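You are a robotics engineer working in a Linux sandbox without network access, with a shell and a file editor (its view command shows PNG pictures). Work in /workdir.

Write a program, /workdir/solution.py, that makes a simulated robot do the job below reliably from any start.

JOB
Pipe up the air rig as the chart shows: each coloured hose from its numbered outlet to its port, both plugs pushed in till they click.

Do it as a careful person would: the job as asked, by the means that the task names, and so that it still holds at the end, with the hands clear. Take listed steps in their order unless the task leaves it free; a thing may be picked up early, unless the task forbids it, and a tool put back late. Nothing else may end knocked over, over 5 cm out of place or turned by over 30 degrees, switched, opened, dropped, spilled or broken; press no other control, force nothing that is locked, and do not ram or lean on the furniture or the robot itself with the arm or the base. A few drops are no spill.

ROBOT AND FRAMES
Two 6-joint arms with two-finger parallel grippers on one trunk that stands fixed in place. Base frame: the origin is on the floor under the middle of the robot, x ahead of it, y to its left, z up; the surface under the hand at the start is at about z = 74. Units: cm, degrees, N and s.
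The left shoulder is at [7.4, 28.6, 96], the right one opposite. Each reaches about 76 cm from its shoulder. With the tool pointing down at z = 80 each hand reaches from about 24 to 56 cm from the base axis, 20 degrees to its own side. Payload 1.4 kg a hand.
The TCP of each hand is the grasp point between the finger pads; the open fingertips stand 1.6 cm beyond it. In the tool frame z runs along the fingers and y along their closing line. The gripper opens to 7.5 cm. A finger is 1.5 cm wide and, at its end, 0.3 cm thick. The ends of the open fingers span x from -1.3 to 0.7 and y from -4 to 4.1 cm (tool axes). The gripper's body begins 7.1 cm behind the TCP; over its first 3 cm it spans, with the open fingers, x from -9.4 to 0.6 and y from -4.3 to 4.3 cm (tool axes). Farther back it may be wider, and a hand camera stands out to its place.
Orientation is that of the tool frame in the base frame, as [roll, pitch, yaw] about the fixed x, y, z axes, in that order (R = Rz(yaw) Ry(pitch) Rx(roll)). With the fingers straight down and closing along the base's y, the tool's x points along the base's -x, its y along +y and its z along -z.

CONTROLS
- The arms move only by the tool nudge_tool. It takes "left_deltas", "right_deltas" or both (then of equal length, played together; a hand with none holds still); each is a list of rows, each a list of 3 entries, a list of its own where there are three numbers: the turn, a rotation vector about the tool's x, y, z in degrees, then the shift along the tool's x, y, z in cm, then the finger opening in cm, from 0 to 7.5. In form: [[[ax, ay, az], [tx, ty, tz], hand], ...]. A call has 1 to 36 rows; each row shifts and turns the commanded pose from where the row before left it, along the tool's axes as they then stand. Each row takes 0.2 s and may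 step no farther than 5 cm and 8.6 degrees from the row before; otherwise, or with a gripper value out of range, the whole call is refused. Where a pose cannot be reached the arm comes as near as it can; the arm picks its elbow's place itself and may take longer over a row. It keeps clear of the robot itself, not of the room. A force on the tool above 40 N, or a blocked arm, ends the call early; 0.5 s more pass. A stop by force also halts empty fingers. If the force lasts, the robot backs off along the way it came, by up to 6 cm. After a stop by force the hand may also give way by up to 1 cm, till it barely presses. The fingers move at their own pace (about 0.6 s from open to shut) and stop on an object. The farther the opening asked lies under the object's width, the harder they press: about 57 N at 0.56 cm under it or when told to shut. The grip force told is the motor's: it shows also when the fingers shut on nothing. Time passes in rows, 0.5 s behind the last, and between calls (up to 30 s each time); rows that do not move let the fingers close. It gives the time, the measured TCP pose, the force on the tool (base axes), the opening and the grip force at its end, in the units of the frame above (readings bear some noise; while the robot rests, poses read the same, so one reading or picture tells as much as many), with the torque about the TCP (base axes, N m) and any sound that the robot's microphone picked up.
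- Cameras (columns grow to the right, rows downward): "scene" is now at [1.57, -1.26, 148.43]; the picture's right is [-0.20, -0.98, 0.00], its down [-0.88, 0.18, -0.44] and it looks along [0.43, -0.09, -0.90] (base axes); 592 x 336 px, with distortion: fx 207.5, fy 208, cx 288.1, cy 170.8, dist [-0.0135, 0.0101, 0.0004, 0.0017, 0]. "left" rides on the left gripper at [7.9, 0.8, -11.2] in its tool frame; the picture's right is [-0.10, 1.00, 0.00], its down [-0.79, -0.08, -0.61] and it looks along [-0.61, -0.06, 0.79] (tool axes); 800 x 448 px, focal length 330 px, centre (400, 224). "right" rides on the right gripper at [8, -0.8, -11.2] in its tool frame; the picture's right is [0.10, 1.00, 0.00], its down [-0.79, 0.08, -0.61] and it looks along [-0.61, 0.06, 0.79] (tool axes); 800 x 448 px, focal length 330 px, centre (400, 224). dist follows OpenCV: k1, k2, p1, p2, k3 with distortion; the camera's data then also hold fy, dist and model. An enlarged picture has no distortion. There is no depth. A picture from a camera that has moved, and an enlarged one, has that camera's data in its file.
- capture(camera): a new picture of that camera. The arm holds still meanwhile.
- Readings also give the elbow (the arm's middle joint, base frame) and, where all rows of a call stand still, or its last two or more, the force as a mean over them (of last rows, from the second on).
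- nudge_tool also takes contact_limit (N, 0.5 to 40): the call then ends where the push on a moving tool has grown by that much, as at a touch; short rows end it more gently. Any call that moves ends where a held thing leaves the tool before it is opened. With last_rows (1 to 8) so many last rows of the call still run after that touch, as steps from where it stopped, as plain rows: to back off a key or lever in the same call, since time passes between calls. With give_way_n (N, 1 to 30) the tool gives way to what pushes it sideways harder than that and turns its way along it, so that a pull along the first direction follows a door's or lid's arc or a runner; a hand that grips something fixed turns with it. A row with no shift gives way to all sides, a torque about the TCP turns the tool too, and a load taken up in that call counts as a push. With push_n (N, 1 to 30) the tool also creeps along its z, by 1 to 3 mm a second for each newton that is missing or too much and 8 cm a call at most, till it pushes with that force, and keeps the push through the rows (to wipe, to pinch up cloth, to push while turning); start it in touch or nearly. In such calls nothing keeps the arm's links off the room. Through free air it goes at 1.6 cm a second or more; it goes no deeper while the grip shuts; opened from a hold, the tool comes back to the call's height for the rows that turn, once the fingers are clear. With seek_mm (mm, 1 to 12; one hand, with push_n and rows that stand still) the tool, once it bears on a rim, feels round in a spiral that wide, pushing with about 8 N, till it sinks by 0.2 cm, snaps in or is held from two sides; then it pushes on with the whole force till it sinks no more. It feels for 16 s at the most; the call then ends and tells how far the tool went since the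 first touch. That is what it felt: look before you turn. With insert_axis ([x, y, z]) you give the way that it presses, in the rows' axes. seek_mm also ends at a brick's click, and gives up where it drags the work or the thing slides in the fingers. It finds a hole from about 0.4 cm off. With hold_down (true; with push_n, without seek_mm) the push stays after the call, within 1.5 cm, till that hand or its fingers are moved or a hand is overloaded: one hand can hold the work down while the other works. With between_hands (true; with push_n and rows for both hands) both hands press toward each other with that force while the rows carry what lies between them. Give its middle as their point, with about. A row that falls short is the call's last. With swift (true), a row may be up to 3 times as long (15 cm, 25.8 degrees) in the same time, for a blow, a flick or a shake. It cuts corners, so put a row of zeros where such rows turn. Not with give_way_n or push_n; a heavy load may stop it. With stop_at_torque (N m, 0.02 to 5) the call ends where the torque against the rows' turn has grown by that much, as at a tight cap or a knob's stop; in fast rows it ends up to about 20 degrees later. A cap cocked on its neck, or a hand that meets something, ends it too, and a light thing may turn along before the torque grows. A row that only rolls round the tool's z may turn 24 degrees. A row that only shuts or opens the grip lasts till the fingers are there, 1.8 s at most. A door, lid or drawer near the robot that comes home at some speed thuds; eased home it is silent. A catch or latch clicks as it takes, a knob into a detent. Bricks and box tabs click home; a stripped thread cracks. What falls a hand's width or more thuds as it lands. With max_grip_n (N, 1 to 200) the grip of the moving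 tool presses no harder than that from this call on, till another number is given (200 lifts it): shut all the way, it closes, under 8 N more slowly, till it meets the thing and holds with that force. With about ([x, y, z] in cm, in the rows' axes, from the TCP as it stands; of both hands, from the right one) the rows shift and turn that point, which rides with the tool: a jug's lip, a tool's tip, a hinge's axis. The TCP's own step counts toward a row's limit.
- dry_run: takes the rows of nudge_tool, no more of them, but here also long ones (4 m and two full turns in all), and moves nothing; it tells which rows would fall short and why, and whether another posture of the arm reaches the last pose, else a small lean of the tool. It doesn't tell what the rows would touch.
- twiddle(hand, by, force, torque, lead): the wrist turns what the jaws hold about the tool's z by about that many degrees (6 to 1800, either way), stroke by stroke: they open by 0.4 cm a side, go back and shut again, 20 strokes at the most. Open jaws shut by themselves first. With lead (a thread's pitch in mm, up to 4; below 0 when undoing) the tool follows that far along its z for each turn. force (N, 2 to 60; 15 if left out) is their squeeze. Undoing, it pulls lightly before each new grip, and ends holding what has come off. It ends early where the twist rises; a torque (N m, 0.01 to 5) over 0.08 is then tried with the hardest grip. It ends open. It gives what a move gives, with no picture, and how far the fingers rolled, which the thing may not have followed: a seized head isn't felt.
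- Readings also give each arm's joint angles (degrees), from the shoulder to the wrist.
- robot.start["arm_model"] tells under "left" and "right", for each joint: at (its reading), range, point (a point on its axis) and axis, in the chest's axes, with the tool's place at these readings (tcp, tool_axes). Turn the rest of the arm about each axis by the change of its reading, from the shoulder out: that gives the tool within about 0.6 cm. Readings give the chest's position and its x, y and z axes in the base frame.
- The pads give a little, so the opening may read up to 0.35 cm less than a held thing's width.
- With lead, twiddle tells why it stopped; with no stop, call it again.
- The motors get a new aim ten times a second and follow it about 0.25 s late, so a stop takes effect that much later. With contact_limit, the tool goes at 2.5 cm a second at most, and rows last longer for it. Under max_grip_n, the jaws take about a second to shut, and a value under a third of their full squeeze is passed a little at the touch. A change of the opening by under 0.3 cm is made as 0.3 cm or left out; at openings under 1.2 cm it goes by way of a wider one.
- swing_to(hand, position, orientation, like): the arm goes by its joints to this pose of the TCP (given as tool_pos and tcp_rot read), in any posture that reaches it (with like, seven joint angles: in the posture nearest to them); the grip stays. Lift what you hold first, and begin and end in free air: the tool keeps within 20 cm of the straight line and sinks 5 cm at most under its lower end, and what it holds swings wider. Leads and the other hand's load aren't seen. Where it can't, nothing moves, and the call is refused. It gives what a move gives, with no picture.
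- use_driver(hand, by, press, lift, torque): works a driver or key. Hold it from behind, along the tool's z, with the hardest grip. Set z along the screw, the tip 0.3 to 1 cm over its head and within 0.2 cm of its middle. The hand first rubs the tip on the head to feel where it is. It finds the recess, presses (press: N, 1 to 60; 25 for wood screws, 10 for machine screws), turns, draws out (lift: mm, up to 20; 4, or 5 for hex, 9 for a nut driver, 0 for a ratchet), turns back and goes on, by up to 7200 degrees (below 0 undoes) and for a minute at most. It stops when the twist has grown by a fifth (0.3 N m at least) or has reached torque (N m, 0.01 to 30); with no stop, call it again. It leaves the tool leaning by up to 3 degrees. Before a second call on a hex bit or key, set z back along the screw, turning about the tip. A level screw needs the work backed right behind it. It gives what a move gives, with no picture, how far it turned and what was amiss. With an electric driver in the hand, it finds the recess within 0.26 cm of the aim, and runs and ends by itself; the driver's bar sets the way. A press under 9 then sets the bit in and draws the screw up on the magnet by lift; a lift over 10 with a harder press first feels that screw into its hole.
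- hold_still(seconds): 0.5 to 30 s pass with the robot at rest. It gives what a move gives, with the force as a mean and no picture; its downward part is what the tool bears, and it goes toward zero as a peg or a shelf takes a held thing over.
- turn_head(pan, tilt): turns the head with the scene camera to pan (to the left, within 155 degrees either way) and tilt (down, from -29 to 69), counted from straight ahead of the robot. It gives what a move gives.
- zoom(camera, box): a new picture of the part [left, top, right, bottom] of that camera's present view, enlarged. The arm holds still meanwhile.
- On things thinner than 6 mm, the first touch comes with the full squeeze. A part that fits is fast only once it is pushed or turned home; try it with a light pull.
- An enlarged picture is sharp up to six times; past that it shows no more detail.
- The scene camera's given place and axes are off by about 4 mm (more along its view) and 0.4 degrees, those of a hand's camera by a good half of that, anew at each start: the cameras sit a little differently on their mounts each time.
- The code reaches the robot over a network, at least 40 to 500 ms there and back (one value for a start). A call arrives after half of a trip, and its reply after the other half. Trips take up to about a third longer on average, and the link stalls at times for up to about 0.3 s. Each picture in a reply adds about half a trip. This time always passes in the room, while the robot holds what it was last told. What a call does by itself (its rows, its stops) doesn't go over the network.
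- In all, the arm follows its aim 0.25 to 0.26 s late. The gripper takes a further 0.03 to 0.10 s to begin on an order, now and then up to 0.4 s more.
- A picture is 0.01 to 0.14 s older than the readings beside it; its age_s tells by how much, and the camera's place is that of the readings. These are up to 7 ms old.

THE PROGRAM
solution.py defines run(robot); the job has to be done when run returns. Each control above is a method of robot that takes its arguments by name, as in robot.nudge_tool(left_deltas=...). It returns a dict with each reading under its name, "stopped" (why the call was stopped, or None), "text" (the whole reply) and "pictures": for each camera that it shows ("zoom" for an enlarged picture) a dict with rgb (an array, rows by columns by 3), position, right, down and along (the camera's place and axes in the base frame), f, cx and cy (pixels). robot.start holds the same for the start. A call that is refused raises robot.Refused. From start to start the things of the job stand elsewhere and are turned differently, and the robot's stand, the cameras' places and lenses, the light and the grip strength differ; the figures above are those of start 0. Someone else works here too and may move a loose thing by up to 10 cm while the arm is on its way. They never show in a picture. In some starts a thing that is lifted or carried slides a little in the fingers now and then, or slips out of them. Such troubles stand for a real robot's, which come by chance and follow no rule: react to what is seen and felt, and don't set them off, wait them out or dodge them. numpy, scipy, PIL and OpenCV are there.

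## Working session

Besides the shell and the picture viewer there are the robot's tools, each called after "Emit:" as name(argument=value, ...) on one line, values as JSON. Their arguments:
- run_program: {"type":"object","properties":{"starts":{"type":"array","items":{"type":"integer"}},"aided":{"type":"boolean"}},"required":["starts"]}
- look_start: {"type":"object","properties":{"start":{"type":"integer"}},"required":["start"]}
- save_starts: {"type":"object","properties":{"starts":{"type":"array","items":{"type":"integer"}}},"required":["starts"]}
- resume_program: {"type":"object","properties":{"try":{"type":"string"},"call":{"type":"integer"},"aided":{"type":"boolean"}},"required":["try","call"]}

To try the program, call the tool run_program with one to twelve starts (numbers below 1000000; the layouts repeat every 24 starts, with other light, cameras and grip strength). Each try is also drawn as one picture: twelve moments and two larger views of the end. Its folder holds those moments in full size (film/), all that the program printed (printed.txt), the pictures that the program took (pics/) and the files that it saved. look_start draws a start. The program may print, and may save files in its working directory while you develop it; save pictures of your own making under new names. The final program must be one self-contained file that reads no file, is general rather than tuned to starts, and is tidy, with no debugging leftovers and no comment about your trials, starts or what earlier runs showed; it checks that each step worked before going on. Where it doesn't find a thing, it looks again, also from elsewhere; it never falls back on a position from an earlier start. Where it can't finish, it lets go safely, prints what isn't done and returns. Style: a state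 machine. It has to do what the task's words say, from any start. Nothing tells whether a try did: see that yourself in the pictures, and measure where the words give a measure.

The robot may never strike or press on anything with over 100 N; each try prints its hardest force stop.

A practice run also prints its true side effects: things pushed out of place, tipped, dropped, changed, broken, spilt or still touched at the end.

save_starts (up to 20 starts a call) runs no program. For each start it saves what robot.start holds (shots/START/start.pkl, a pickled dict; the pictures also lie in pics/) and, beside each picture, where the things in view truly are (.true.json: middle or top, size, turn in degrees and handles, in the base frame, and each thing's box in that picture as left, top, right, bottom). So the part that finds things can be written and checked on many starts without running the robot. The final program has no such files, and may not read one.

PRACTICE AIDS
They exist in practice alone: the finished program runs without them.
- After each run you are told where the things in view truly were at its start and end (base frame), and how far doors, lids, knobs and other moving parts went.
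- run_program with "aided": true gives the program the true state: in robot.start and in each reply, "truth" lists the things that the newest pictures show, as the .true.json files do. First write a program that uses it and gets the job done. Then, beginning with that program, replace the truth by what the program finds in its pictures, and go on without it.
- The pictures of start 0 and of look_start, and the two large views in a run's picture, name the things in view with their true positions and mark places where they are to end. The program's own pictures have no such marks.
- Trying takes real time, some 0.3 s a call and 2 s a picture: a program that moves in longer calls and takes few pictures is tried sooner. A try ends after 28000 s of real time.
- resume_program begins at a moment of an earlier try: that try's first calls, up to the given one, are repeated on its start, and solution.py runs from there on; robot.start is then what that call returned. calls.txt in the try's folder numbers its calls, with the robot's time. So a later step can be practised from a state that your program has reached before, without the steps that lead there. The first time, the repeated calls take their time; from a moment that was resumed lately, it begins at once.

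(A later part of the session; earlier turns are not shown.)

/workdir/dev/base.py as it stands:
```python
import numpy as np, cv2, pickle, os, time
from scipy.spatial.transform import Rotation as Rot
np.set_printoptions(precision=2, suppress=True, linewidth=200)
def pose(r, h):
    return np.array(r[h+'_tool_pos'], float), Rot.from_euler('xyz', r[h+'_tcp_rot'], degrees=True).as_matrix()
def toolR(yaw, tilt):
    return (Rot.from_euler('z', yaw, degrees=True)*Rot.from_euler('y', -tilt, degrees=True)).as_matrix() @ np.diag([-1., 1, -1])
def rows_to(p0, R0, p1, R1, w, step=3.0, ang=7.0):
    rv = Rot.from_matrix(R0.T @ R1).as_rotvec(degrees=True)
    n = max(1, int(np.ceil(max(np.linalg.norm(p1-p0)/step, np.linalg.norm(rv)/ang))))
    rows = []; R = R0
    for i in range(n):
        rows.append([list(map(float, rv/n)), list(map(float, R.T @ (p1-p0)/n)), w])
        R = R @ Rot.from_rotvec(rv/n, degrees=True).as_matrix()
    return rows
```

View /workdir/v/a.png

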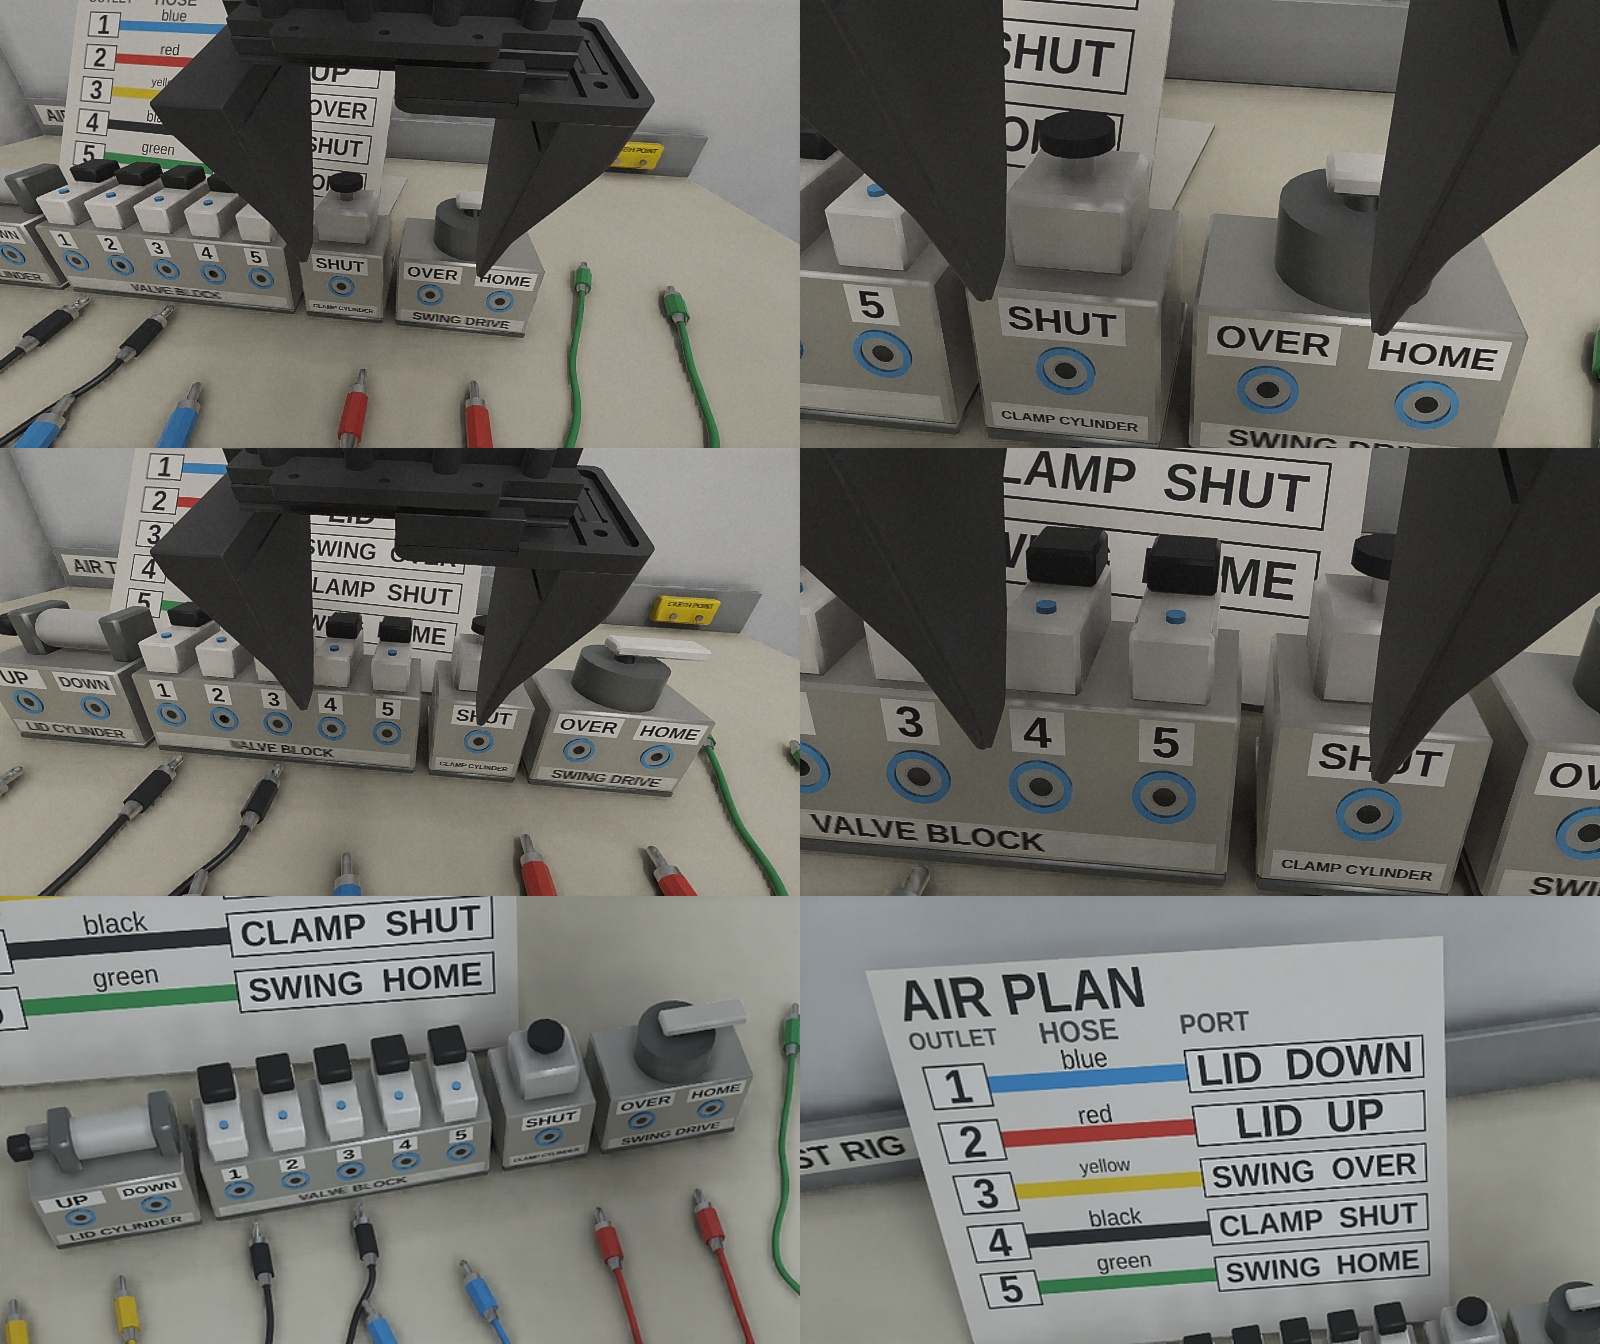

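```bash
cd /workdir; cat >> dev/base.py <<'EOF'
class Dev:
    def __init__(s, robot):
        s.robot = robot; s.r = robot.start; s.log = []; s.w = {h: s.r[h+'_width'] for h in ('left','right')}
    def nudge(s, h, rows, **k):
        s.r = s.robot.nudge_tool(**{h+'_deltas': rows}, **k); s.w[h] = rows[-1][2]
        return s.r
    def go(s, h, p, R, w=None, n=1, step=3.0, **k):
        for i in range(n):
            p0, R0 = pose(s.r, h)
            w = min(7.5, max(0, s.w[h])) if w is None else w
            s.nudge(h, rows_to(p0, R0, np.array(p, float), R, w, step) + [[[0,0,0],[0,0,0],w]], **k)
        p1, R1 = pose(s.r, h)
        print('go', np.array(p), '->', p1, Rot.from_matrix(R1 @ R.T).as_rotvec(degrees=True), s.r['stopped'], s.r[h+'_wrist_force'], s.r[h+'_width'], s.r['t'])
    def cap(s, cam, box=None, tag=''):
        z = s.robot.capture(camera=cam) if box is None else s.robot.zoom(camera=cam, box=box)
        pic = list(z['pictures'].values())[0]
        s.log.append(dict(cam=cam, box=box, tag=tag, pic=pic, truth=z.get('truth'), r={k: v for k, v in s.r.items() if k not in ('pictures','truth','text')}))
        return pic
    def save(s):
        pickle.dump(s.log, open('log.pkl', 'wb'))
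EOF
cat dev/base.py > solution.py; cat >> solution.py <<'EOF'
def run(robot):
    d = Dev(robot)
    d.go('left', [30, 40, 100], toolR(0, 0))
    d.go('right', [30, -35, 100], toolR(0, 0))
    d.cap('scene', [225, 105, 323, 160]); d.cap('scene', [280, 105, 378, 160]); d.cap('scene', [205, 140, 303, 195]); d.cap('scene', [280, 140, 378, 195])
    for p, yaw, tilt in [([40,-25,94],0,10), ([40,-10,94],0,10), ([40,5,94],0,10), ([42,5,86],0,25), ([42,-8,86],0,25), ([42,-22,86],0,25),
                         ([42,-30,86],35,20), ([50,-38,86],70,15), ([40,-15,84],30,30), ([40,0,84],-30,30), ([36,-8,84],0,30), ([36,-8,100],0,30),([50,-8,100],0,-10),([45,-10,82],0,30)]:
        d.go('right', p, toolR(yaw, tilt), n=2)
        d.cap('right')
    d.cap('right', [333, 150, 467, 225]);
    d.go('right', [41.3,-20.8,84], toolR(0, 0), n=2)
    d.cap('right'); d.cap('right', [333, 60, 467, 135])
    d.go('right', [41.3,-20.8,88], toolR(0, -20), n=2)
    d.cap('right')
    d.go('right', [30, -35, 100], toolR(0, 0), w=1.3); d.cap('right')
    d.go('right', [30, -35, 100], toolR(0, 0), w=0); d.cap('right')
    for p, yaw, tilt in [([40,20,94],0,10), ([40,5,94],0,10), ([40,-10,94],0,10), ([42,-8,86],0,25), ([42,5,86],0,25), ([42,18,86],-20,25), ([50,26,86],-70,15), ([36,0,84],0,30)]:
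        d.go('left', p, toolR(yaw, tilt), n=2)
        d.cap('left')
    d.save()
EOF
```

```text
(no output)
```

Emit:
run_program(starts=[0], aided=true)

```text
start 0: the program ran to its end; ended at 84 s after 84 calls; force stops 0; side effects: none; picture: runs/005_start0/film.png
truly, at the start (base frame, cm): blue air hose middle [27.2, -10.3, 74.3]; blue hose plug middle [37.5, -4.2, 74.6], turned -77.0 degrees; blue hose plug middle [39.2, -11.2, 74.6], turned -77.0 degrees; red air hose middle [30.0, -24.5, 74.3]; red hose plug middle [41.3, -20.8, 74.6], turned -90.0 degrees; red hose plug middle [41.4, -28.0, 74.6], turned -90.0 degrees; yellow air hose middle [29.3, 15.0, 74.3]; yellow hose plug middle [42.3, 19.2, 74.6], turned -87.0 degrees; yellow hose plug middle [42.6, 12.0, 74.6], turned -87.0 degrees; black air hose middle [33.9, 1.0, 74.3]; black hose plug middle [44.9, 2.7, 74.6], turned -89.0 degrees; black hose plug middle [45.0, -4.5, 74.6], turned -89.0 degrees; green air hose middle [42.5, -37.7, 74.3]; green hose plug middle [56.1, -39.2, 74.6], turned -112.0 degrees; green hose plug middle [53.5, -45.9, 74.6], turned -112.0 degrees
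truly, at the end (base frame, cm): blue air hose middle [27.2, -10.3, 74.3]; blue hose plug middle [37.5, -4.2, 74.6], turned -77.0 degrees; blue hose plug middle [39.2, -11.2, 74.6], turned -77.0 degrees; red air hose middle [30.0, -24.5, 74.3]; red hose plug middle [41.3, -20.8, 74.6], turned -90.0 degrees; red hose plug middle [41.4, -28.0, 74.6], turned -90.0 degrees; yellow air hose middle [29.3, 15.0, 74.3]; yellow hose plug middle [42.3, 19.2, 74.6], turned -87.0 degrees; yellow hose plug middle [42.6, 12.0, 74.6], turned -87.0 degrees; black air hose middle [33.9, 1.0, 74.3]; black hose plug middle [44.9, 2.7, 74.6], turned -89.0 degrees; black hose plug middle [45.0, -4.5, 74.6], turned -89.0 degrees; green air hose middle [42.5, -37.7, 74.3]; green hose plug middle [56.1, -39.2, 74.6], turned -112.0 degrees; green hose plug middle [53.5, -45.9, 74.6], turned -112.0 degrees; air chart middle [70.8, 1.1, 87.3], turned -96.0 degrees
49 3.4
go [ 30 -35 100] -> [ 29.98 -34.78  99.81] [ 0.1  0.1 -0.5] None [4.2, 1.0, 2.2] 7.49 5.0
go [ 40 -25  94] -> [ 40.08 -25.08  93.99] [-0.3  -0.    0.15] None [-7.0, -3.4, -3.6] 7.49 8.6
go [ 40 -10  94] -> [40.43 -9.93 94.2 ] [ 0.1  -0.9   0.02] None [-1.1, -1.1, 0.1] 7.49 11.9
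go [40  5 94] -> [40.5   4.74 93.26] [ 1.87 -0.61 -0.16] None [-0.3, -1.6, -1.3] 7.49 14.6
go [42  5 86] -> [41.99  4.65 85.56] [-0.82  0.5  -0.38] None [-0.5, -0.9, -3.8] 7.49 17.2
go [42 -8 86] -> [42.25 -7.45 86.58] [ 1.26 -1.8   0.51] None [0.2, 2.4, 0.3] 7.49 20.3
go [ 42 -22  86] -> [ 42.01 -22.06  85.97] [-0.   0.3  0.6] None [6.5, 2.6, -0.5] 7.49 23.3
go [ 42 -30  86] -> [ 41.81 -29.96  85.89] [-0.06  0.08  1.  ] None [-7.9, 0.8, -1.3] 7.49 26.2
go [ 50 -38  86] -> [ 50.24 -38.1   86.12] [-0.16  0.16  0.73] None [4.4, 0.7, 2.8] 7.49 29.2
go [ 40 -15  84] -> [ 39.8  -15.27  83.75] [-0.05  0.43 -1.1 ] None [5.9, 0.3, -1.8] 7.49 33.0
go [40  0 84] -> [40.06 -0.16 84.05] [-0.1  -0.17 -0.8 ] None [-4.8, -7.1, -0.1] 7.49 36.8
go [36 -8 84] -> [36.   -7.94 84.03] [-0.   0.1  0.4] None [3.8, 6.9, -0.7] 7.49 39.9
go [ 36  -8 100] -> [ 35.84  -8.1  100.55] [ 0.78 -0.2   0.15] None [-3.9, -4.9, -4.7] 7.49 43.0
go [ 50  -8 100] -> [ 43.51  -7.81 100.78] [  1.13 -22.41  -0.86] None [-11.6, -5.8, -7.2] 7.49 45.4
go [ 45 -10  82] -> [ 44.91 -10.14  82.18] [-0.09 -0.1   0.35] None [-1.6, 0.9, 2.2] 7.49 48.8
go [ 41.3 -20.8  84. ] -> [ 41.28 -20.77  83.97] [-0.  -0.   0.4] None [-9.9, -1.3, 0.1] 7.49 51.9
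go [ 41.3 -20.8  88. ] -> [ 41.86 -20.57  87.32] [ 0.21 -3.4   0.54] None [-2.6, -0.5, -0.2] 7.49 54.2
go [ 30 -35 100] -> [ 30.72 -35.2  100.23] [ 0.62  2.2  -0.81] None [5.3, 0.8, 3.0] 1.29 56.8
go [ 30 -35 100] -> [ 29.4  -35.   100.06] [ 0.4  1.4 -0. ] None [6.2, 0.5, 2.4] 0.0 57.9
go [40 20 94] -> [40.34 19.86 94.29] [-0.1  -0.7   0.08] None [-0.4, 0.0, 1.8] 7.49 61.7
go [40  5 94] -> [40.09  5.07 94.02] [ 0.1  -0.2   0.12] None [-8.5, 7.1, -4.9] 7.49 64.8
go [ 40 -10  94] -> [40.03 -3.84 93.98] [ 0.  -0.   0.2] None [-9.0, 9.1, -3.0] 7.49 67.1
go [42 -8 86] -> [41.88 -7.91 85.46] [0.54 0.3  0.05] None [5.4, -6.8, -0.7] 7.49 69.9
go [42  5 86] -> [42.1   4.83 86.09] [-0.54 -0.3  -0.15] None [5.6, -6.0, 0.5] 7.49 72.9
go [42 18 86] -> [41.91 18.22 85.77] [ 0.1   0.28 -0.3 ] None [2.5, 0.3, -1.9] 7.49 75.9
go [50 26 86] -> [49.84 25.8  85.77] [-0.1   0.58 -0.85] None [-9.7, -0.1, -1.2] 7.49 79.4
go [36  0 84] -> [36.1   0.37 83.96] [0.09 0.1  1.25] None [-4.7, 7.2, 0.1] 7.49 83.6
```

```bash
cd /workdir; cat > dev/sheet.py <<'EOF'
import sys, pickle, numpy as np, cv2
def sheet(ims, out, cols=2, size=(800,448), labels=None):
    t=[]
    for i,im in enumerate(ims):
        im=cv2.resize(np.ascontiguousarray(im),size,interpolation=cv2.INTER_AREA if im.shape[1]>size[0] else cv2.INTER_CUBIC)
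        if labels: cv2.putText(im,str(labels[i]),(4,18),0,0.55,(255,0,255),2)
        t.append(im)
    while len(t)%cols: t.append(np.zeros_like(t[0]))
    cv2.imwrite(out,np.vstack([np.hstack(t[i:i+cols]) for i in range(0,len(t),cols)])[:,:,::-1])
if __name__=='__main__':
    log=pickle.load(open(f'runs/{sys.argv[1]}/log.pkl','rb'))
    idx=[int(a) for a in sys.argv[3:]] or range(len(log))
    cols=int(sys.argv[2])
    ims=[log[i]['pic']['rgb'] if log[i]['cam']=='scene' else log[i]['pic']['rgb'][::-1,::-1] for i in idx]
    w=1600//cols
    sheet(ims,'v/a.png',cols,(w,w*448//800),[f"{i} {log[i]['tag']}" for i in idx])
EOF
python3 dev/sheet.py 005_start0 2 11 17 18 20 21 22
```

```text
(no output)
```

View /workdir/v/a.png

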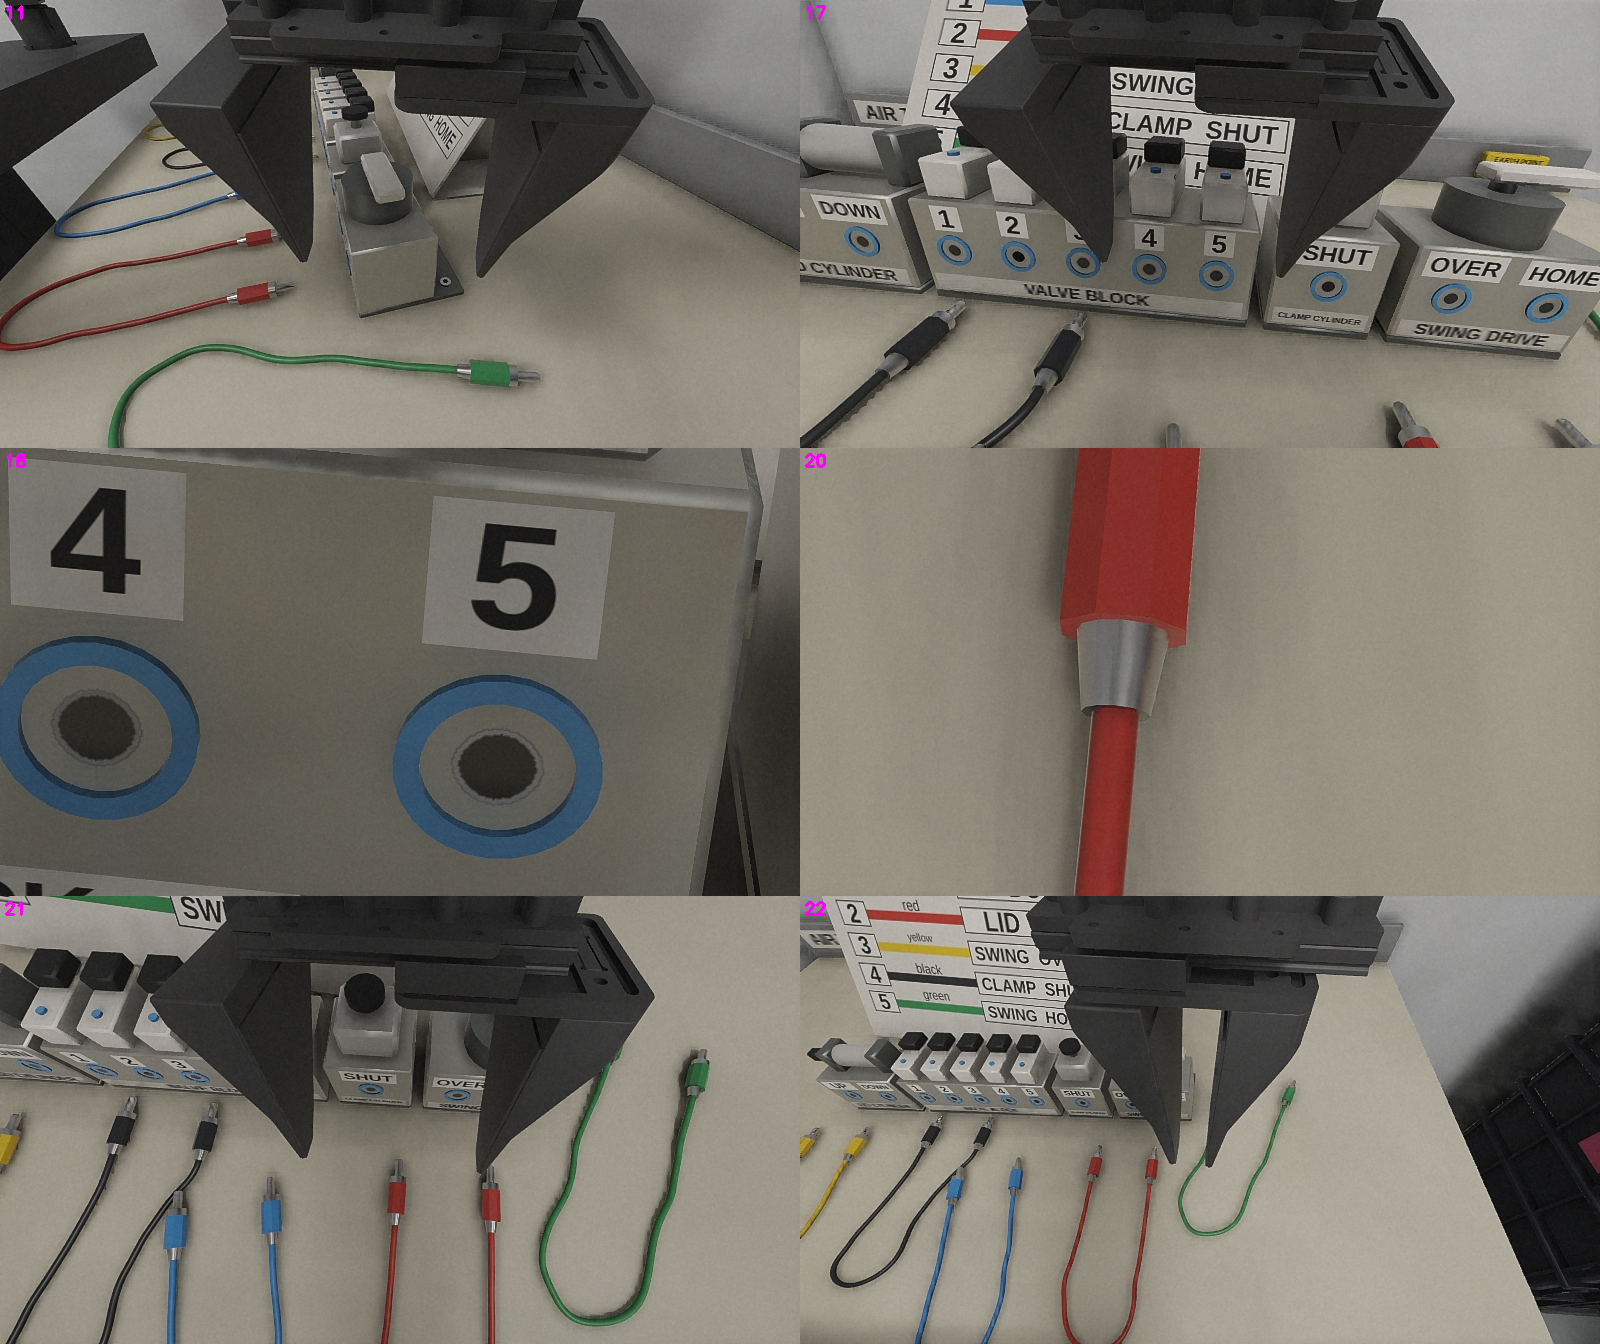

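```bash
cd /workdir; cat > dev/geo1.py <<'EOF'
import sys; sys.path.insert(0,'dev')
from base import *
from sheet import sheet
log=pickle.load(open('runs/005_start0/log.pkl','rb'))
def camR(p): 
    R=np.array([p['right'],p['down'],p['along']]).T
    u,s,v=np.linalg.svd(R); return u@v
def proj(p,X):
    c=(np.atleast_2d(X)-p['position'])@camR(p); return np.c_[p['f']*c[:,0]/c[:,2]+p['cx'],p['f']*c[:,1]/c[:,2]+p['cy']]
def ray(p,uv): 
    return camR(p)@np.array([(uv[0]-p['cx'])/p['f'],(uv[1]-p['cy'])/p['f'],1])
def blue(rgb):
    f=cv2.GaussianBlur(rgb.astype(np.float32),(0,0),0.6)
    return (f[...,2]-f[...,0])/(f[...,2]+f[...,0]+10)
def rings(rgb):
    b=blue(rgb); 
    B=cv2.resize(b,None,fx=4,fy=4,interpolation=cv2.INTER_CUBIC)
    m=(B>0.12).astype(np.uint8)
    cs,h=cv2.findContours(m,cv2.RETR_CCOMP,cv2.CHAIN_APPROX_NONE)
    out=[]
    for i,c in enumerate(cs):
        if h[0][i][3]<0 and h[0][i][2]>=0 and len(c)>60:
            k=h[0][i][2]; kids=[]
            while k>=0: kids.append(k); k=h[0][k][0]
            ci=max((cs[k] for k in kids),key=len)
            if len(ci)<20: continue
            e=cv2.fitEllipse(c); ei=cv2.fitEllipse(ci)
            if abs(cv2.contourArea(c)/(np.pi/4*e[1][0]*e[1][1])-1)<0.03 and np.hypot(e[0][0]-ei[0][0],e[0][1]-ei[0][1])<0.08*e[1][1] and abs(cv2.contourArea(ci)/(np.pi/4*ei[1][0]*ei[1][1])-1)<0.06:
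                cc=((np.array(e[0])+ei[0])/2+0.5)/4-0.5
                out.append((cc,np.array(e[1])/4,np.array(ei[1])/4))
    return out
if __name__=='__main__':
  for i,l in enumerate(log):
    p=l['pic']; rs=rings(p['rgb'])
    pts=[]
    for c,a,b in rs:
        r=ray(p,c); X=p['position']+r*(77.5-p['position'][2])/r[2]; pts.append((X[1],X[0],a[1]*(77.5-p['position'][2])/r[2]/p['f']))
    print(i,l['cam'],' '.join(f'({x:.1f},{y:.1f} d{dd:.2f})' for y,x,dd in sorted(pts)[::-1]))
EOF
python3 dev/geo1.py
```

```text
0 scene (48.3,14.1 d1.97) (48.3,9.1 d2.04) (48.3,3.5 d2.02) (48.3,-0.3 d2.00) (48.3,-4.0 d2.01) (48.4,-7.8 d2.00) (48.4,-11.6 d2.00) (48.4,-17.8 d2.02) (48.4,-24.3 d2.02)
1 scene (48.4,-11.6 d2.00) (48.4,-17.8 d2.01) (48.4,-24.3 d2.02) (48.4,-29.3 d2.05)
2 scene (48.3,14.1 d2.07) (48.3,9.1 d2.04) (48.3,3.5 d2.02) (48.3,-0.3 d2.01) (48.4,-4.0 d2.01) (48.4,-7.8 d2.00) (48.4,-11.6 d2.00)
3 scene (48.4,-11.6 d2.01)
4 right (48.7,10.5 d2.52) (48.9,4.7 d2.39) (49.0,0.9 d2.31) (49.1,-3.1 d2.24) (49.2,-6.9 d2.16) (49.3,-10.8 d2.07) (49.4,-17.2 d2.02) (49.6,-24.0 d1.96) (49.8,-29.1 d1.98)
5 right (49.1,16.8 d2.39) (49.2,11.4 d2.25) (49.2,5.4 d2.12) (49.2,1.4 d2.07) (49.3,-2.5 d2.03) (49.3,-6.4 d1.98) (49.3,-10.3 d1.99) (49.4,-16.7 d2.01) (49.5,-23.3 d2.10) (49.5,-28.2 d2.18)
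6 right (49.0,16.4 d2.09) (49.0,11.1 d2.02) (49.0,5.3 d2.02) (49.0,1.4 d2.03) (49.1,-2.5 d2.07) (49.1,-6.3 d2.11) (49.1,-10.1 d2.16) (49.1,-16.2 d2.28) (49.1,-22.6 d2.47) (49.1,-27.3 d2.57)
7 right (49.8,16.9 d2.25) (49.7,11.3 d2.11) (49.6,5.2 d2.09) (49.5,1.1 d2.09) (49.4,-2.8 d2.12) (49.3,-6.7 d2.17) (49.2,-10.5 d2.23) (49.1,-16.5 d2.37)
8 right (50.0,17.5 d2.44) (49.9,11.8 d2.34) (49.9,5.6 d2.22) (49.8,1.4 d2.13) (49.8,-2.7 d2.10) (49.7,-6.8 d2.08) (49.7,-10.8 d2.08) (49.7,-17.2 d2.14) (49.6,-23.9 d2.29) (49.5,-28.9 d2.40)
9 right (49.4,5.7 d2.52) (49.5,1.6 d2.42) (49.6,-2.4 d2.32) (49.7,-6.5 d2.25) (49.7,-10.5 d2.17) (49.8,-17.1 d2.07) (50.0,-24.1 d2.06) (50.1,-29.4 d2.14)
10 right (48.9,-17.4 d2.00) (49.2,-24.2 d2.02) (49.3,-29.4 d2.08)
11 right 
12 right (50.4,20.1 d2.27) (50.4,-1.1 d2.20) (50.4,-5.4 d2.16) (50.4,-9.7 d2.14) (50.5,-23.8 d2.57) (50.5,-29.2 d3.00)
13 right (49.7,11.2 d2.67) (49.5,5.1 d2.31) (49.4,1.1 d2.14) (49.3,-2.9 d2.08) (49.2,-6.7 d2.03) (49.1,-10.5 d2.01) (48.7,-22.7 d1.99) (48.6,-27.2 d1.95)
14 right (52.0,19.4 d2.56) (51.7,13.3 d2.45) (51.1,-2.1 d2.17) (50.9,-6.4 d2.15) (50.7,-10.6 d2.14) (50.1,-24.0 d2.27) (49.9,-29.0 d2.35)
15 right (50.1,17.4 d2.18) (50.1,11.9 d2.11) (50.1,5.9 d2.08) (50.1,1.9 d2.04) (50.1,-2.1 d2.03) (50.1,-6.1 d2.00) (50.1,-10.0 d2.02) (50.0,-16.4 d2.01) (50.0,-23.1 d2.05) (50.0,-28.2 d2.14)
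16 right (49.3,10.9 d2.09) (49.3,5.1 d2.05) (49.4,1.1 d2.03) (49.4,-2.8 d1.98) (49.5,-6.7 d2.02) (49.5,-10.5 d1.97) (49.6,-16.8 d1.99) (49.7,-23.4 d2.09) (49.7,-28.3 d2.16)
17 right (49.9,12.3 d2.54) (49.9,5.8 d2.38) (49.8,1.5 d2.29) (49.8,-2.7 d2.17) (49.8,-6.8 d2.11) (49.7,-11.0 d2.10) (49.7,-17.6 d2.18) (49.6,-24.4 d2.35) (49.6,-29.5 d2.49)
18 right (49.8,-6.8 d2.11) (49.8,-10.9 d2.12)
19 right (48.5,5.0 d2.78) (48.5,1.0 d2.61) (48.6,-3.0 d2.43) (48.6,-7.0 d2.26) (48.7,-17.3 d2.01) (48.8,-24.1 d2.01)
20 right 
21 right (48.2,10.7 d3.01) (48.2,4.7 d2.66) (48.3,0.8 d2.51) (48.3,-3.2 d2.37) (48.5,-17.4 d1.97) (48.6,-24.0 d1.97)
22 right 
23 right (48.6,0.0 d2.34)
24 left (48.6,13.8 d1.94) (48.5,8.9 d1.99) (48.5,3.3 d2.08) (48.4,-0.4 d2.15) (48.4,-4.2 d2.18) (48.3,-7.9 d2.31) (48.3,-11.6 d2.39) (48.2,-17.6 d2.49)
25 left (49.0,13.7 d2.04) (48.9,8.7 d1.97) (48.9,3.1 d1.97) (48.8,-0.8 d1.99) (48.8,-4.6 d2.03) (48.7,-8.4 d2.04) (48.7,-12.2 d2.11) (48.6,-18.4 d2.22) (48.6,-25.0 d2.33) (48.5,-30.0 d2.47)
26 left (49.1,13.7 d2.23) (49.0,8.7 d2.13) (49.0,3.0 d2.03) (48.9,-0.8 d2.00) (48.9,-4.7 d1.98) (48.9,-8.5 d1.97) (48.8,-12.3 d2.02) (48.8,-18.6 d2.08) (48.7,-25.3 d2.19) (48.7,-30.4 d2.30)
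27 left (49.5,14.1 d2.44) (49.5,9.0 d2.31) (49.5,3.2 d2.18) (49.5,-0.7 d2.10) (49.5,-4.7 d2.05) (49.5,-8.6 d2.04) (49.5,-12.6 d2.06) (49.6,-19.1 d2.14) (49.6,-26.0 d2.24) (49.6,-31.2 d2.35)
28 left (49.2,13.8 d2.08) (49.2,8.7 d2.01) (49.2,3.0 d2.00) (49.2,-0.8 d2.02) (49.2,-4.7 d2.07) (49.2,-8.6 d2.12) (49.2,-12.4 d2.18) (49.2,-18.7 d2.26) (49.2,-25.5 d2.37)
29 left (48.8,13.4 d1.97) (48.6,2.8 d2.02) (48.6,-1.0 d2.05) (48.5,-4.7 d2.04) (48.5,-8.5 d2.10) (48.4,-12.2 d2.11) (48.4,-18.3 d2.13)
30 left 
31 left (49.5,13.8 d2.12) (49.4,2.9 d2.01) (49.4,-1.0 d2.02) (49.4,-5.0 d2.04) (49.3,-12.8 d2.11) (49.3,-19.2 d2.22) (49.3,-25.9 d2.26) (49.3,-31.1 d2.36)
```

```bash
cd /workdir; cat > dev/geo2.py <<'EOF'
import sys; sys.path.insert(0,'dev')
from geo1 import *
from scipy.optimize import least_squares
Y=np.array([14.1,9.1,3.5,-0.3,-4.05,-7.8,-11.6,-17.8,-24.3,-29.3])
tr={}
for l in log:
    for t in l['truth']:
        if 'plug' in t['name']: tr[(t['name'],tuple(t['centre']))]=t
plugs=[(k[0].split()[0],np.array(t['centre']),np.radians(t['yaw']+90)) for k,t in tr.items() if 'black' not in k[0]]
def masks(rgb):
    f=cv2.GaussianBlur(rgb.astype(np.float32),(0,0),0.6); R,G,B=f[...,0],f[...,1],f[...,2]
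    return dict(blue=(B-R)/(B+R+10)>0.14, red=(R-G)/(R+G+10)>0.25, green=(G-R)/(G+R+10)>0.15, yellow=((R+G)/2-B)/((R+G)/2+B+10)>0.3)
obs=[]
for i,l in enumerate(log):
    p=l['pic']; rs=rings(p['rgb'])
    if len(rs)<3: continue
    ys=[]
    for c,a,b in rs:
        r=ray(p,c); X=p['position']+r*(77.5-p['position'][2])/r[2]; ys.append(X[1])
    ys=np.array(ys)
    best=min((np.abs(ys[:,None]-(Y*s+o)).min(1).mean(),s,o) for s in np.arange(0.97,1.15,0.01) for o in np.arange(-2,5,0.1))
    ids=np.abs(ys[:,None]-(Y*best[1]+best[2])).argmin(1)
    ob=[('r',k,c) for k,(c,a,b) in zip(ids,rs)]
    # coarse pose
    def pp(x): 
        q=dict(p); R=Rot.from_rotvec(x[:3]).as_matrix()@camR(p); q.update(right=R[:,0],down=R[:,1],along=R[:,2],position=p['position']+x[3:]); return q
    x=least_squares(lambda x: np.r_[(proj(pp(x),np.c_[np.full(len(ids),48.35),Y[ids],np.full(len(ids),77.5)])-[c for c,_,_ in rs]).ravel(),x[:3]*20,x[3:]],np.zeros(6)).x
    q=pp(x); M=masks(p['rgb'])
    for j,(col,c,yaw) in enumerate(plugs):
        u=proj(q,c)[0]; z=(c-q['position'])@q['along']; s=p['f']/z
        H,W=p['rgb'].shape[:2]
        if not(2*s<u[0]<W-2*s and 2*s<u[1]<H-2*s): continue
        k=int(0.8*s)|1
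        m=cv2.morphologyEx(M[col].astype(np.uint8),cv2.MORPH_OPEN,cv2.getStructuringElement(cv2.MORPH_ELLIPSE,(k,k)))
        n,lab,st,ce=cv2.connectedComponentsWithStats(m)
        if n<2: continue
        d=np.linalg.norm(ce[1:]-u,axis=1)
        if d.min()<2*s and st[1+d.argmin(),4]>1.8*s*s: ob.append(('p',j,ce[1+d.argmin()]))
    n,lab,st,ce=cv2.connectedComponentsWithStats(M['blue'].astype(np.uint8))
    for k in range(5):
        X=np.array([50.2,Y[2+k],82.6]); u=proj(q,X)[0]; s=p['f']/((X-q['position'])@q['along'])
        d=np.linalg.norm(ce[1:]-u,axis=1)
        if d.min()<1.6*s and st[1+d.argmin(),4]<0.6*s*s: ob.append(('b',k,ce[1+d.argmin()]))
    obs.append((i,x,ob))
    print(i,''.join(o[0] for o in ob))
def model(g):
    x0,z0,yaw=g[:3]; y=g[3:13]; 
    S=np.c_[x0+yaw*y,y,np.full(10,z0)]
    B=S[2:7]+[g[13],0,g[14]]
    P=np.array([c+g[15]*np.array([np.cos(a),np.sin(a),0.])+[0,0,0.05] for _,c,a in plugs])
    return dict(r=S,b=B,p=P)
def res(v):
    m=model(v[:16]); out=[]
    for n,(i,_,ob) in enumerate(obs):
        p=log[i]['pic']; x=v[16+6*n:22+6*n]
        q=dict(p); R=Rot.from_rotvec(x[:3]).as_matrix()@camR(p); q.update(right=R[:,0],down=R[:,1],along=R[:,2],position=p['position']+x[3:])
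        X=np.array([m[a][k] for a,k,c in ob]); w=np.array([dict(r=1/0.2,b=1/0.4,p=1/1.5)[a] for a,k,c in ob])
        out+=[((proj(q,X)-np.array([c for _,_,c in ob]))*w[:,None]).ravel(), x[:3]/(0.05 if log[i]['cam']!='scene' else 0.006), x[3:]/(1.5 if log[i]['cam']!='scene' else 0.5)]
    return np.concatenate(out)
v0=np.r_[48.35,77.5,0,Y,1.8,5.1,-0.4,np.concatenate([x for _,x,_ in obs])]
s=least_squares(res,v0,loss='soft_l1',x_scale='jac'); v=s.x
np.set_printoptions(precision=3)
print(v[:3],v[3:13]-v[7],v[7],v[13:16],np.median(abs(s.fun)))
out=[]
for n,(i,_,ob) in enumerate(obs):
    x=v[16+6*n:22+6*n]; l=log[i]
    print(i,l['cam'],np.degrees(x[:3]).round(2),x[3:].round(2),l['r'].get(l['cam']+'_joint angles'))
    out.append((i,x))
pickle.dump((v[:16],out),open('dev/ba0.pkl','wb'))
EOF
time python3 dev/geo2.py
```

```text
0 rrrrrrrrrbbbbb
1 rrrrpppbb
2 rrrrrrrpppp
4 rrrrrrrrrppppppbbbbb
5 rrrrrrrrrrpppppppbbbbb
6 rrrrrrrrrrpppbbbb
7 rrrrrrrrppbbbb
8 rrrrrrrrrrpbbbb
9 rrrrrrrrppbbbb
10 rrrppppppp
12 rrrrrrppppbbb
13 rrrrrrrrppppbbbb
14 rrrrrrrpppppbbb
15 rrrrrrrrrrpppbbbbb
16 rrrrrrrrrpppbbbbb
17 rrrrrrrrrbbb
19 rrrrrrppppppbbb
21 rrrrrrpppppbbb
24 rrrrrrrrppppbbbbb
25 rrrrrrrrrrpppppbbbb
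26 rrrrrrrrrrppppppbbb
27 rrrrrrrrrrppbbbb
28 rrrrrrrrrpbbbb
29 rrrrrrrpppppbbb
31 rrrrrrrrpppppbbb
[48.225 77.493 -0.   ] [ 18.218  13.212   7.607   3.804   0.     -3.803  -7.606 -13.81  -20.412 -25.412] -4.410501602620977 [ 1.693  5.29  -0.645] 0.1651501144817047
0 scene [-0.02  0.1  -0.21] [-0.24 -0.14  0.47] None
1 scene [-0.05  0.2  -0.24] [-0.15 -0.1   0.59] None
2 scene [-0.01  0.01 -0.22] [-0.36 -0.17  0.41] None
4 right [-0.08  3.07 -1.52] [ 0.42 -0.3   0.36] [8.0, 16.6, 0.0, 93.7, 59.8, 91.6, 7.6]
5 right [-1.49  2.85 -1.47] [ 0.6  -0.53  0.29] [29.3, 28.1, 0.0, 77.1, 65.2, 95.2, 28.9]
6 right [-2.09  1.92 -1.53] [ 0.6  -0.67 -0.24] [43.7, 57.3, 0.0, 29.4, 84.4, 96.1, 43.6]
7 right [-2.17  2.44 -1.4 ] [ 0.53 -0.94 -0.21] [46.5, 46.5, 0.0, 67.7, 49.0, 108.2, 44.1]
8 right [-1.41  2.75 -1.15] [ 0.26 -0.62  0.04] [34.1, 25.2, 0.0, 101.2, 30.2, 103.5, 31.1]
9 right [-0.23  3.17 -1.25] [ 0.22 -0.28  0.15] [13.5, 14.7, 0.0, 117.2, 23.9, 95.4, 11.7]
10 right [ 0.66  3.07 -1.18] [0.31 0.03 0.01] [-1.4, 17.3, 0.0, 112.4, 34.2, 78.0, -35.7]
12 right [-0.72  3.38 -1.3 ] [ 0.25 -0.6   0.08] [22.7, 14.1, 0.0, 125.6, 10.9, 86.8, -5.3]
13 right [-1.94  2.32 -1.44] [ 0.62 -1.08 -0.13] [46.9, 40.8, 0.0, 81.4, 50.8, 119.4, 75.8]
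14 right [-1.65  1.96 -1.12] [ 0.2  -0.79 -0.23] [40.8, 16.9, 0.0, 120.1, 19.4, 108.9, 36.5]
15 right [-1.54  2.3  -1.24] [ 0.27 -0.71 -0.04] [40.6, 6.7, 0.0, 93.3, 55.7, 108.6, 36.6]
16 right [-1.45  2.41 -1.33] [ 0.35 -0.35  0.1 ] [29.7, 39.9, 0.0, 43.1, 85.6, 95.2, 30.0]
17 right [-0.97  2.94 -1.02] [ 0.21 -0.6   0.08] [30.0, 29.7, 0.0, 106.5, 17.1, 104.4, 26.2]
19 right [-0.78  2.66 -1.3 ] [ 0.55 -0.22  0.34] [13.2, 35.5, 0.0, 90.3, 54.2, 90.0, 12.8]
21 right [-1.21  2.4  -1.22] [ 0.71 -0.09  0.3 ] [11.9, 52.2, 0.0, 58.6, 85.5, 86.6, 10.8]
24 left [-0.59  0.03  0.37] [-0.46  0.14 -0.01] [15.8, 18.8, 0.0, 90.1, 60.7, 92.8, 15.6]
25 left [-0.19  0.19  0.44] [-0.47  0.07 -0.08] [35.1, 34.9, 0.0, 66.9, 69.9, 96.0, 34.8]
26 left [0.06 0.36 0.56] [-0.34  0.03 -0.15] [43.6, 57.4, 0.0, 27.3, 88.0, 96.9, 43.4]
27 left [0.27 0.82 0.28] [-0.35  0.18 -0.3 ] [49.1, 53.2, 0.0, 55.9, 54.6, 108.8, 46.3]
28 left [-0.    0.43  0.12] [-0.58  0.08 -0.12] [37.2, 29.9, 0.0, 94.8, 34.3, 104.5, 34.4]
29 left [-0.28  0.42  0.45] [-0.44  0.28  0.  ] [18.0, 16.5, 0.0, 115.3, 23.5, 89.0, -2.1]
31 left [0.01 0.8  0.34] [-0.34  0.24  0.01] [49.3, 28.1, 0.0, 103.5, 28.4, 112.7, 46.4]
real	0m5.214s
user	0m6.984s
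sys	0m0.162s
```

```bash
cd /workdir; cat > dev/geo3.py <<'EOF'
import sys; sys.path.insert(0,'dev')
from geo1 import *
from scipy.optimize import least_squares
g,out=pickle.load(open('dev/ba0.pkl','rb'))
st=pickle.load(open('shots/0/start.pkl','rb'))
J=[0,1,3,4,5,6]
def fk(h,q):
    m=st['arm_model'][h]; R=np.eye(3); t=np.zeros(3); ax=[];pt=[]
    for j,a in zip(J,q):
        A=np.array(m['axis'][j]); A=A/np.linalg.norm(A); P=np.array(m['point'][j])
        ax.append(R@A); pt.append(R@P+t+[0,0,96])
        r=Rot.from_rotvec(A*np.radians(a-m['at'][j])).as_matrix()
        t=t+R@(P-r@P); R=R@r
    return R@np.array(m['tcp'])+t+[0,0,96], R@np.array(m['tool_axes']).T, np.array(ax), np.array(pt)
for h in ('right','left'):
    D=[(log[i],x) for i,x in out if log[i]['cam']==h]
    for l,x in D[:40]:
        q=np.array(l['r'][h+'_joint angles'])[J]; p,R,ax,pt=fk(h,q); p0,R0=pose(l['r'],h)
        print('fk err',p-p0,Rot.from_matrix(R@R0.T).as_rotvec(degrees=True), 'cam in tool',R0.T@(l['pic']['position']-p0), Rot.from_matrix(R0.T@camR(l['pic'])).as_rotvec(degrees=True)) if l is D[0][0] or l is D[-1][0] else None
    def res(v,comp):
        o=[]
        for l,x in D:
            q=np.array(l['r'][h+'_joint angles'])[J]; p,R,ax,pt=fk(h,q); c=l['pic']['position']
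            grav=np.array([ax[j]@np.cross(((pt[3]+pt[5])/2 if j<3 else pt[5]+R[:,2]*5)-pt[j],[0,0,-1]) for j in range(6)])/30
            dq=np.radians(v[:6]+comp*np.r_[0,v[12:15],0,0]*grav)
            w=dq@ax+R@np.radians(v[6:9]); t=sum(dq[j]*np.cross(ax[j],c-pt[j]) for j in range(6))+R@v[9:12]
            o.append(np.r_[np.degrees(w-x[:3]),t-x[3:]])
        return np.array(o)
    for comp in (0,1):
        s=least_squares(lambda v: np.r_[res(v,comp).ravel()/0.15,v[:6]/2,v[6:9]/0.25,v[9:12]/0.2,v[12:]/2],np.zeros(15))
        print(h,comp,s.x,res(s.x,comp).std(0))
    print(res(s.x,1))
EOF
python3 dev/geo3.py
```

```text
fk err [ 0.   -0.01  0.01] [ 0.04 -0.03  0.1 ] cam in tool [  7.9   -0.84 -11.15] [-30.6  -27.74  81.  ]
fk err [-0.01 -0.02 -0.  ] [0.   0.04 0.05] cam in tool [  7.89  -0.79 -11.22] [-30.49 -27.72  81.03]
right 0 [-0.5   1.35 -1.04  2.91 -0.25  0.76  0.19 -0.24  0.13 -0.58 -0.3   0.07  0.    0.    0.  ] [0.14 0.29 0.12 0.14 0.17 0.17]
right 1 [-0.46  1.45 -1.83  2.85 -0.24  0.79  0.19 -0.25  0.13 -0.58 -0.32  0.11 -0.09  0.87  1.27] [0.16 0.23 0.12 0.13 0.17 0.18]
[[-0.16 -0.09  0.16 -0.06 -0.06 -0.1 ]
 [ 0.11 -0.17  0.1  -0.15  0.05 -0.18]
 [ 0.07  0.3   0.15 -0.11  0.01  0.06]
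 [ 0.15 -0.28  0.09 -0.12  0.18  0.09]
 [-0.04 -0.08 -0.13  0.04  0.02  0.03]
 [-0.12 -0.1  -0.04 -0.03 -0.13  0.09]
 [-0.09  0.06 -0.15 -0.2   0.    0.08]
 [-0.01 -0.26  0.06 -0.06  0.39  0.12]
 [-0.05 -0.37  0.11 -0.36  0.11 -0.05]
 [-0.05  0.44 -0.15  0.14  0.21  0.39]
 [-0.22  0.22 -0.03  0.09  0.15  0.24]
 [ 0.09  0.25 -0.04  0.08 -0.18 -0.09]
 [-0.21 -0.19 -0.23  0.01 -0.   -0.03]
 [ 0.14  0.09 -0.09 -0.12 -0.17 -0.23]
 [ 0.41  0.16 -0.14 -0.2  -0.3  -0.36]]
fk err [0.01 0.04 0.  ] [-0.03 -0.06 -0.04] cam in tool [  7.92   0.77 -11.23] [-28.48 -31.41  91.66]
fk err [-0.02 -0.01 -0.01] [ 0.06  0.   -0.06] cam in tool [  7.94   0.73 -11.21] [-28.56 -31.3   91.67]
left 0 [-0.28  0.05  0.37  0.01 -0.66  0.18 -0.23 -0.24 -0.01  0.33  0.03 -0.11  0.    0.    0.  ] [0.15 0.24 0.12 0.08 0.06 0.13]
left 1 [-0.15 -1.55  0.47 -0.22 -0.52  0.29 -0.15 -0.14 -0.02  0.3   0.07  0.03  1.04 -0.18  3.48] [0.09 0.16 0.11 0.08 0.06 0.04]
[[ 0.21  0.04  0.02  0.01 -0.07  0.03]
 [-0.    0.15 -0.03  0.12  0.02  0.03]
 [-0.06  0.15 -0.14  0.06  0.03 -0.01]
 [-0.06 -0.13  0.07 -0.01  0.    0.04]
 [-0.06  0.15  0.19  0.12  0.11  0.05]
 [-0.08  0.01 -0.17 -0.08 -0.08 -0.02]
 [-0.03 -0.29 -0.02 -0.07 -0.03 -0.08]]
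```

```bash
cd /workdir
cat >> dev/base.py <<'EOF'
J6=[0,1,3,4,5,6]
def fk(st,h,q):
    m=st['arm_model'][h]; R=np.eye(3); t=np.zeros(3); ax=[];pt=[]; c=np.array(st['chest position'])
    for j,a in zip(J6,q):
        A=np.array(m['axis'][j]); A=A/np.linalg.norm(A); P=np.array(m['point'][j])
        ax.append(R@A); pt.append(R@P+t+c)
        r=Rot.from_rotvec(A*np.radians(a-m['at'][j])).as_matrix()
        t=t+R@(P-r@P); R=R@r
    return R@np.array(m['tcp'])+t+c, R@np.array(m['tool_axes']).T, np.array(ax), np.array(pt)
def ik(st,h,p,R,q):
    q=np.array(q,float)
    for i in range(30):
        p0,R0,ax,pt=fk(st,h,q)
        e=np.r_[p-p0,Rot.from_matrix(R@R0.T).as_rotvec()]
        Jm=np.vstack([np.cross(ax,p0-pt).T,ax.T])
        dq=np.linalg.solve(Jm,e); q+=np.degrees(dq)*min(1,0.3/abs(dq).max())
        if abs(dq).max()<1e-6: break
    return q
EOF
cat dev/base.py > solution.py; cat >> solution.py <<'EOF'
def run(robot):
    d = Dev(robot); h='right'; st=robot.start
    d.go('left', [30, 40, 100], toolR(0, 0))
    cp,cR=pose(st,h); rec=[]
    def cmd(p,R,tag,extra=[]):
        nonlocal cp,cR
        rows=rows_to(cp,cR,p,R,1.3)+extra
        r=d.nudge(h,rows); cp,cR=p,R
        rec.append((tag,cp,cR,{k:v for k,v in r.items() if k not in('truth','pictures','text')}))
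    P=np.array([43,-10,81.]); R=toolR(0,30)
    cmd(P,R,'go')
    for i in range(3): cmd(P,R,'still')
    r=robot.hold_still(seconds=5); rec.append(('hold',cp,cR,{k:v for k,v in r.items() if k not in('truth','pictures','text')}))
    for ax in (1,2,0):
        e=np.eye(3)[ax]
        for s in [0.15]*7+[-0.15]*12+[0.15]*5: cmd(cp+e*s,R,f'ax{ax}')
    rng=np.random.default_rng(0)
    for i in range(8):
        cmd(P+rng.normal(0,1,3),R,'rand')
        ex=[]; prev=np.zeros(3)
        for k,a in enumerate([0.8,-0.7,0.6,-0.5,0.4,-0.3,0.2,-0.1,0]):
            v=np.array([0.3,0.8,0.7])*a
            ex+=[[[0,0,0],list(R.T@(v-prev)),1.3],[[0,0,0],[0,0,0],1.3]]; prev=v
        cmd(cp,R,'dither',ex)
    pickle.dump(rec,open('rec.pkl','wb'))
EOF
```

```text
(no output)
```

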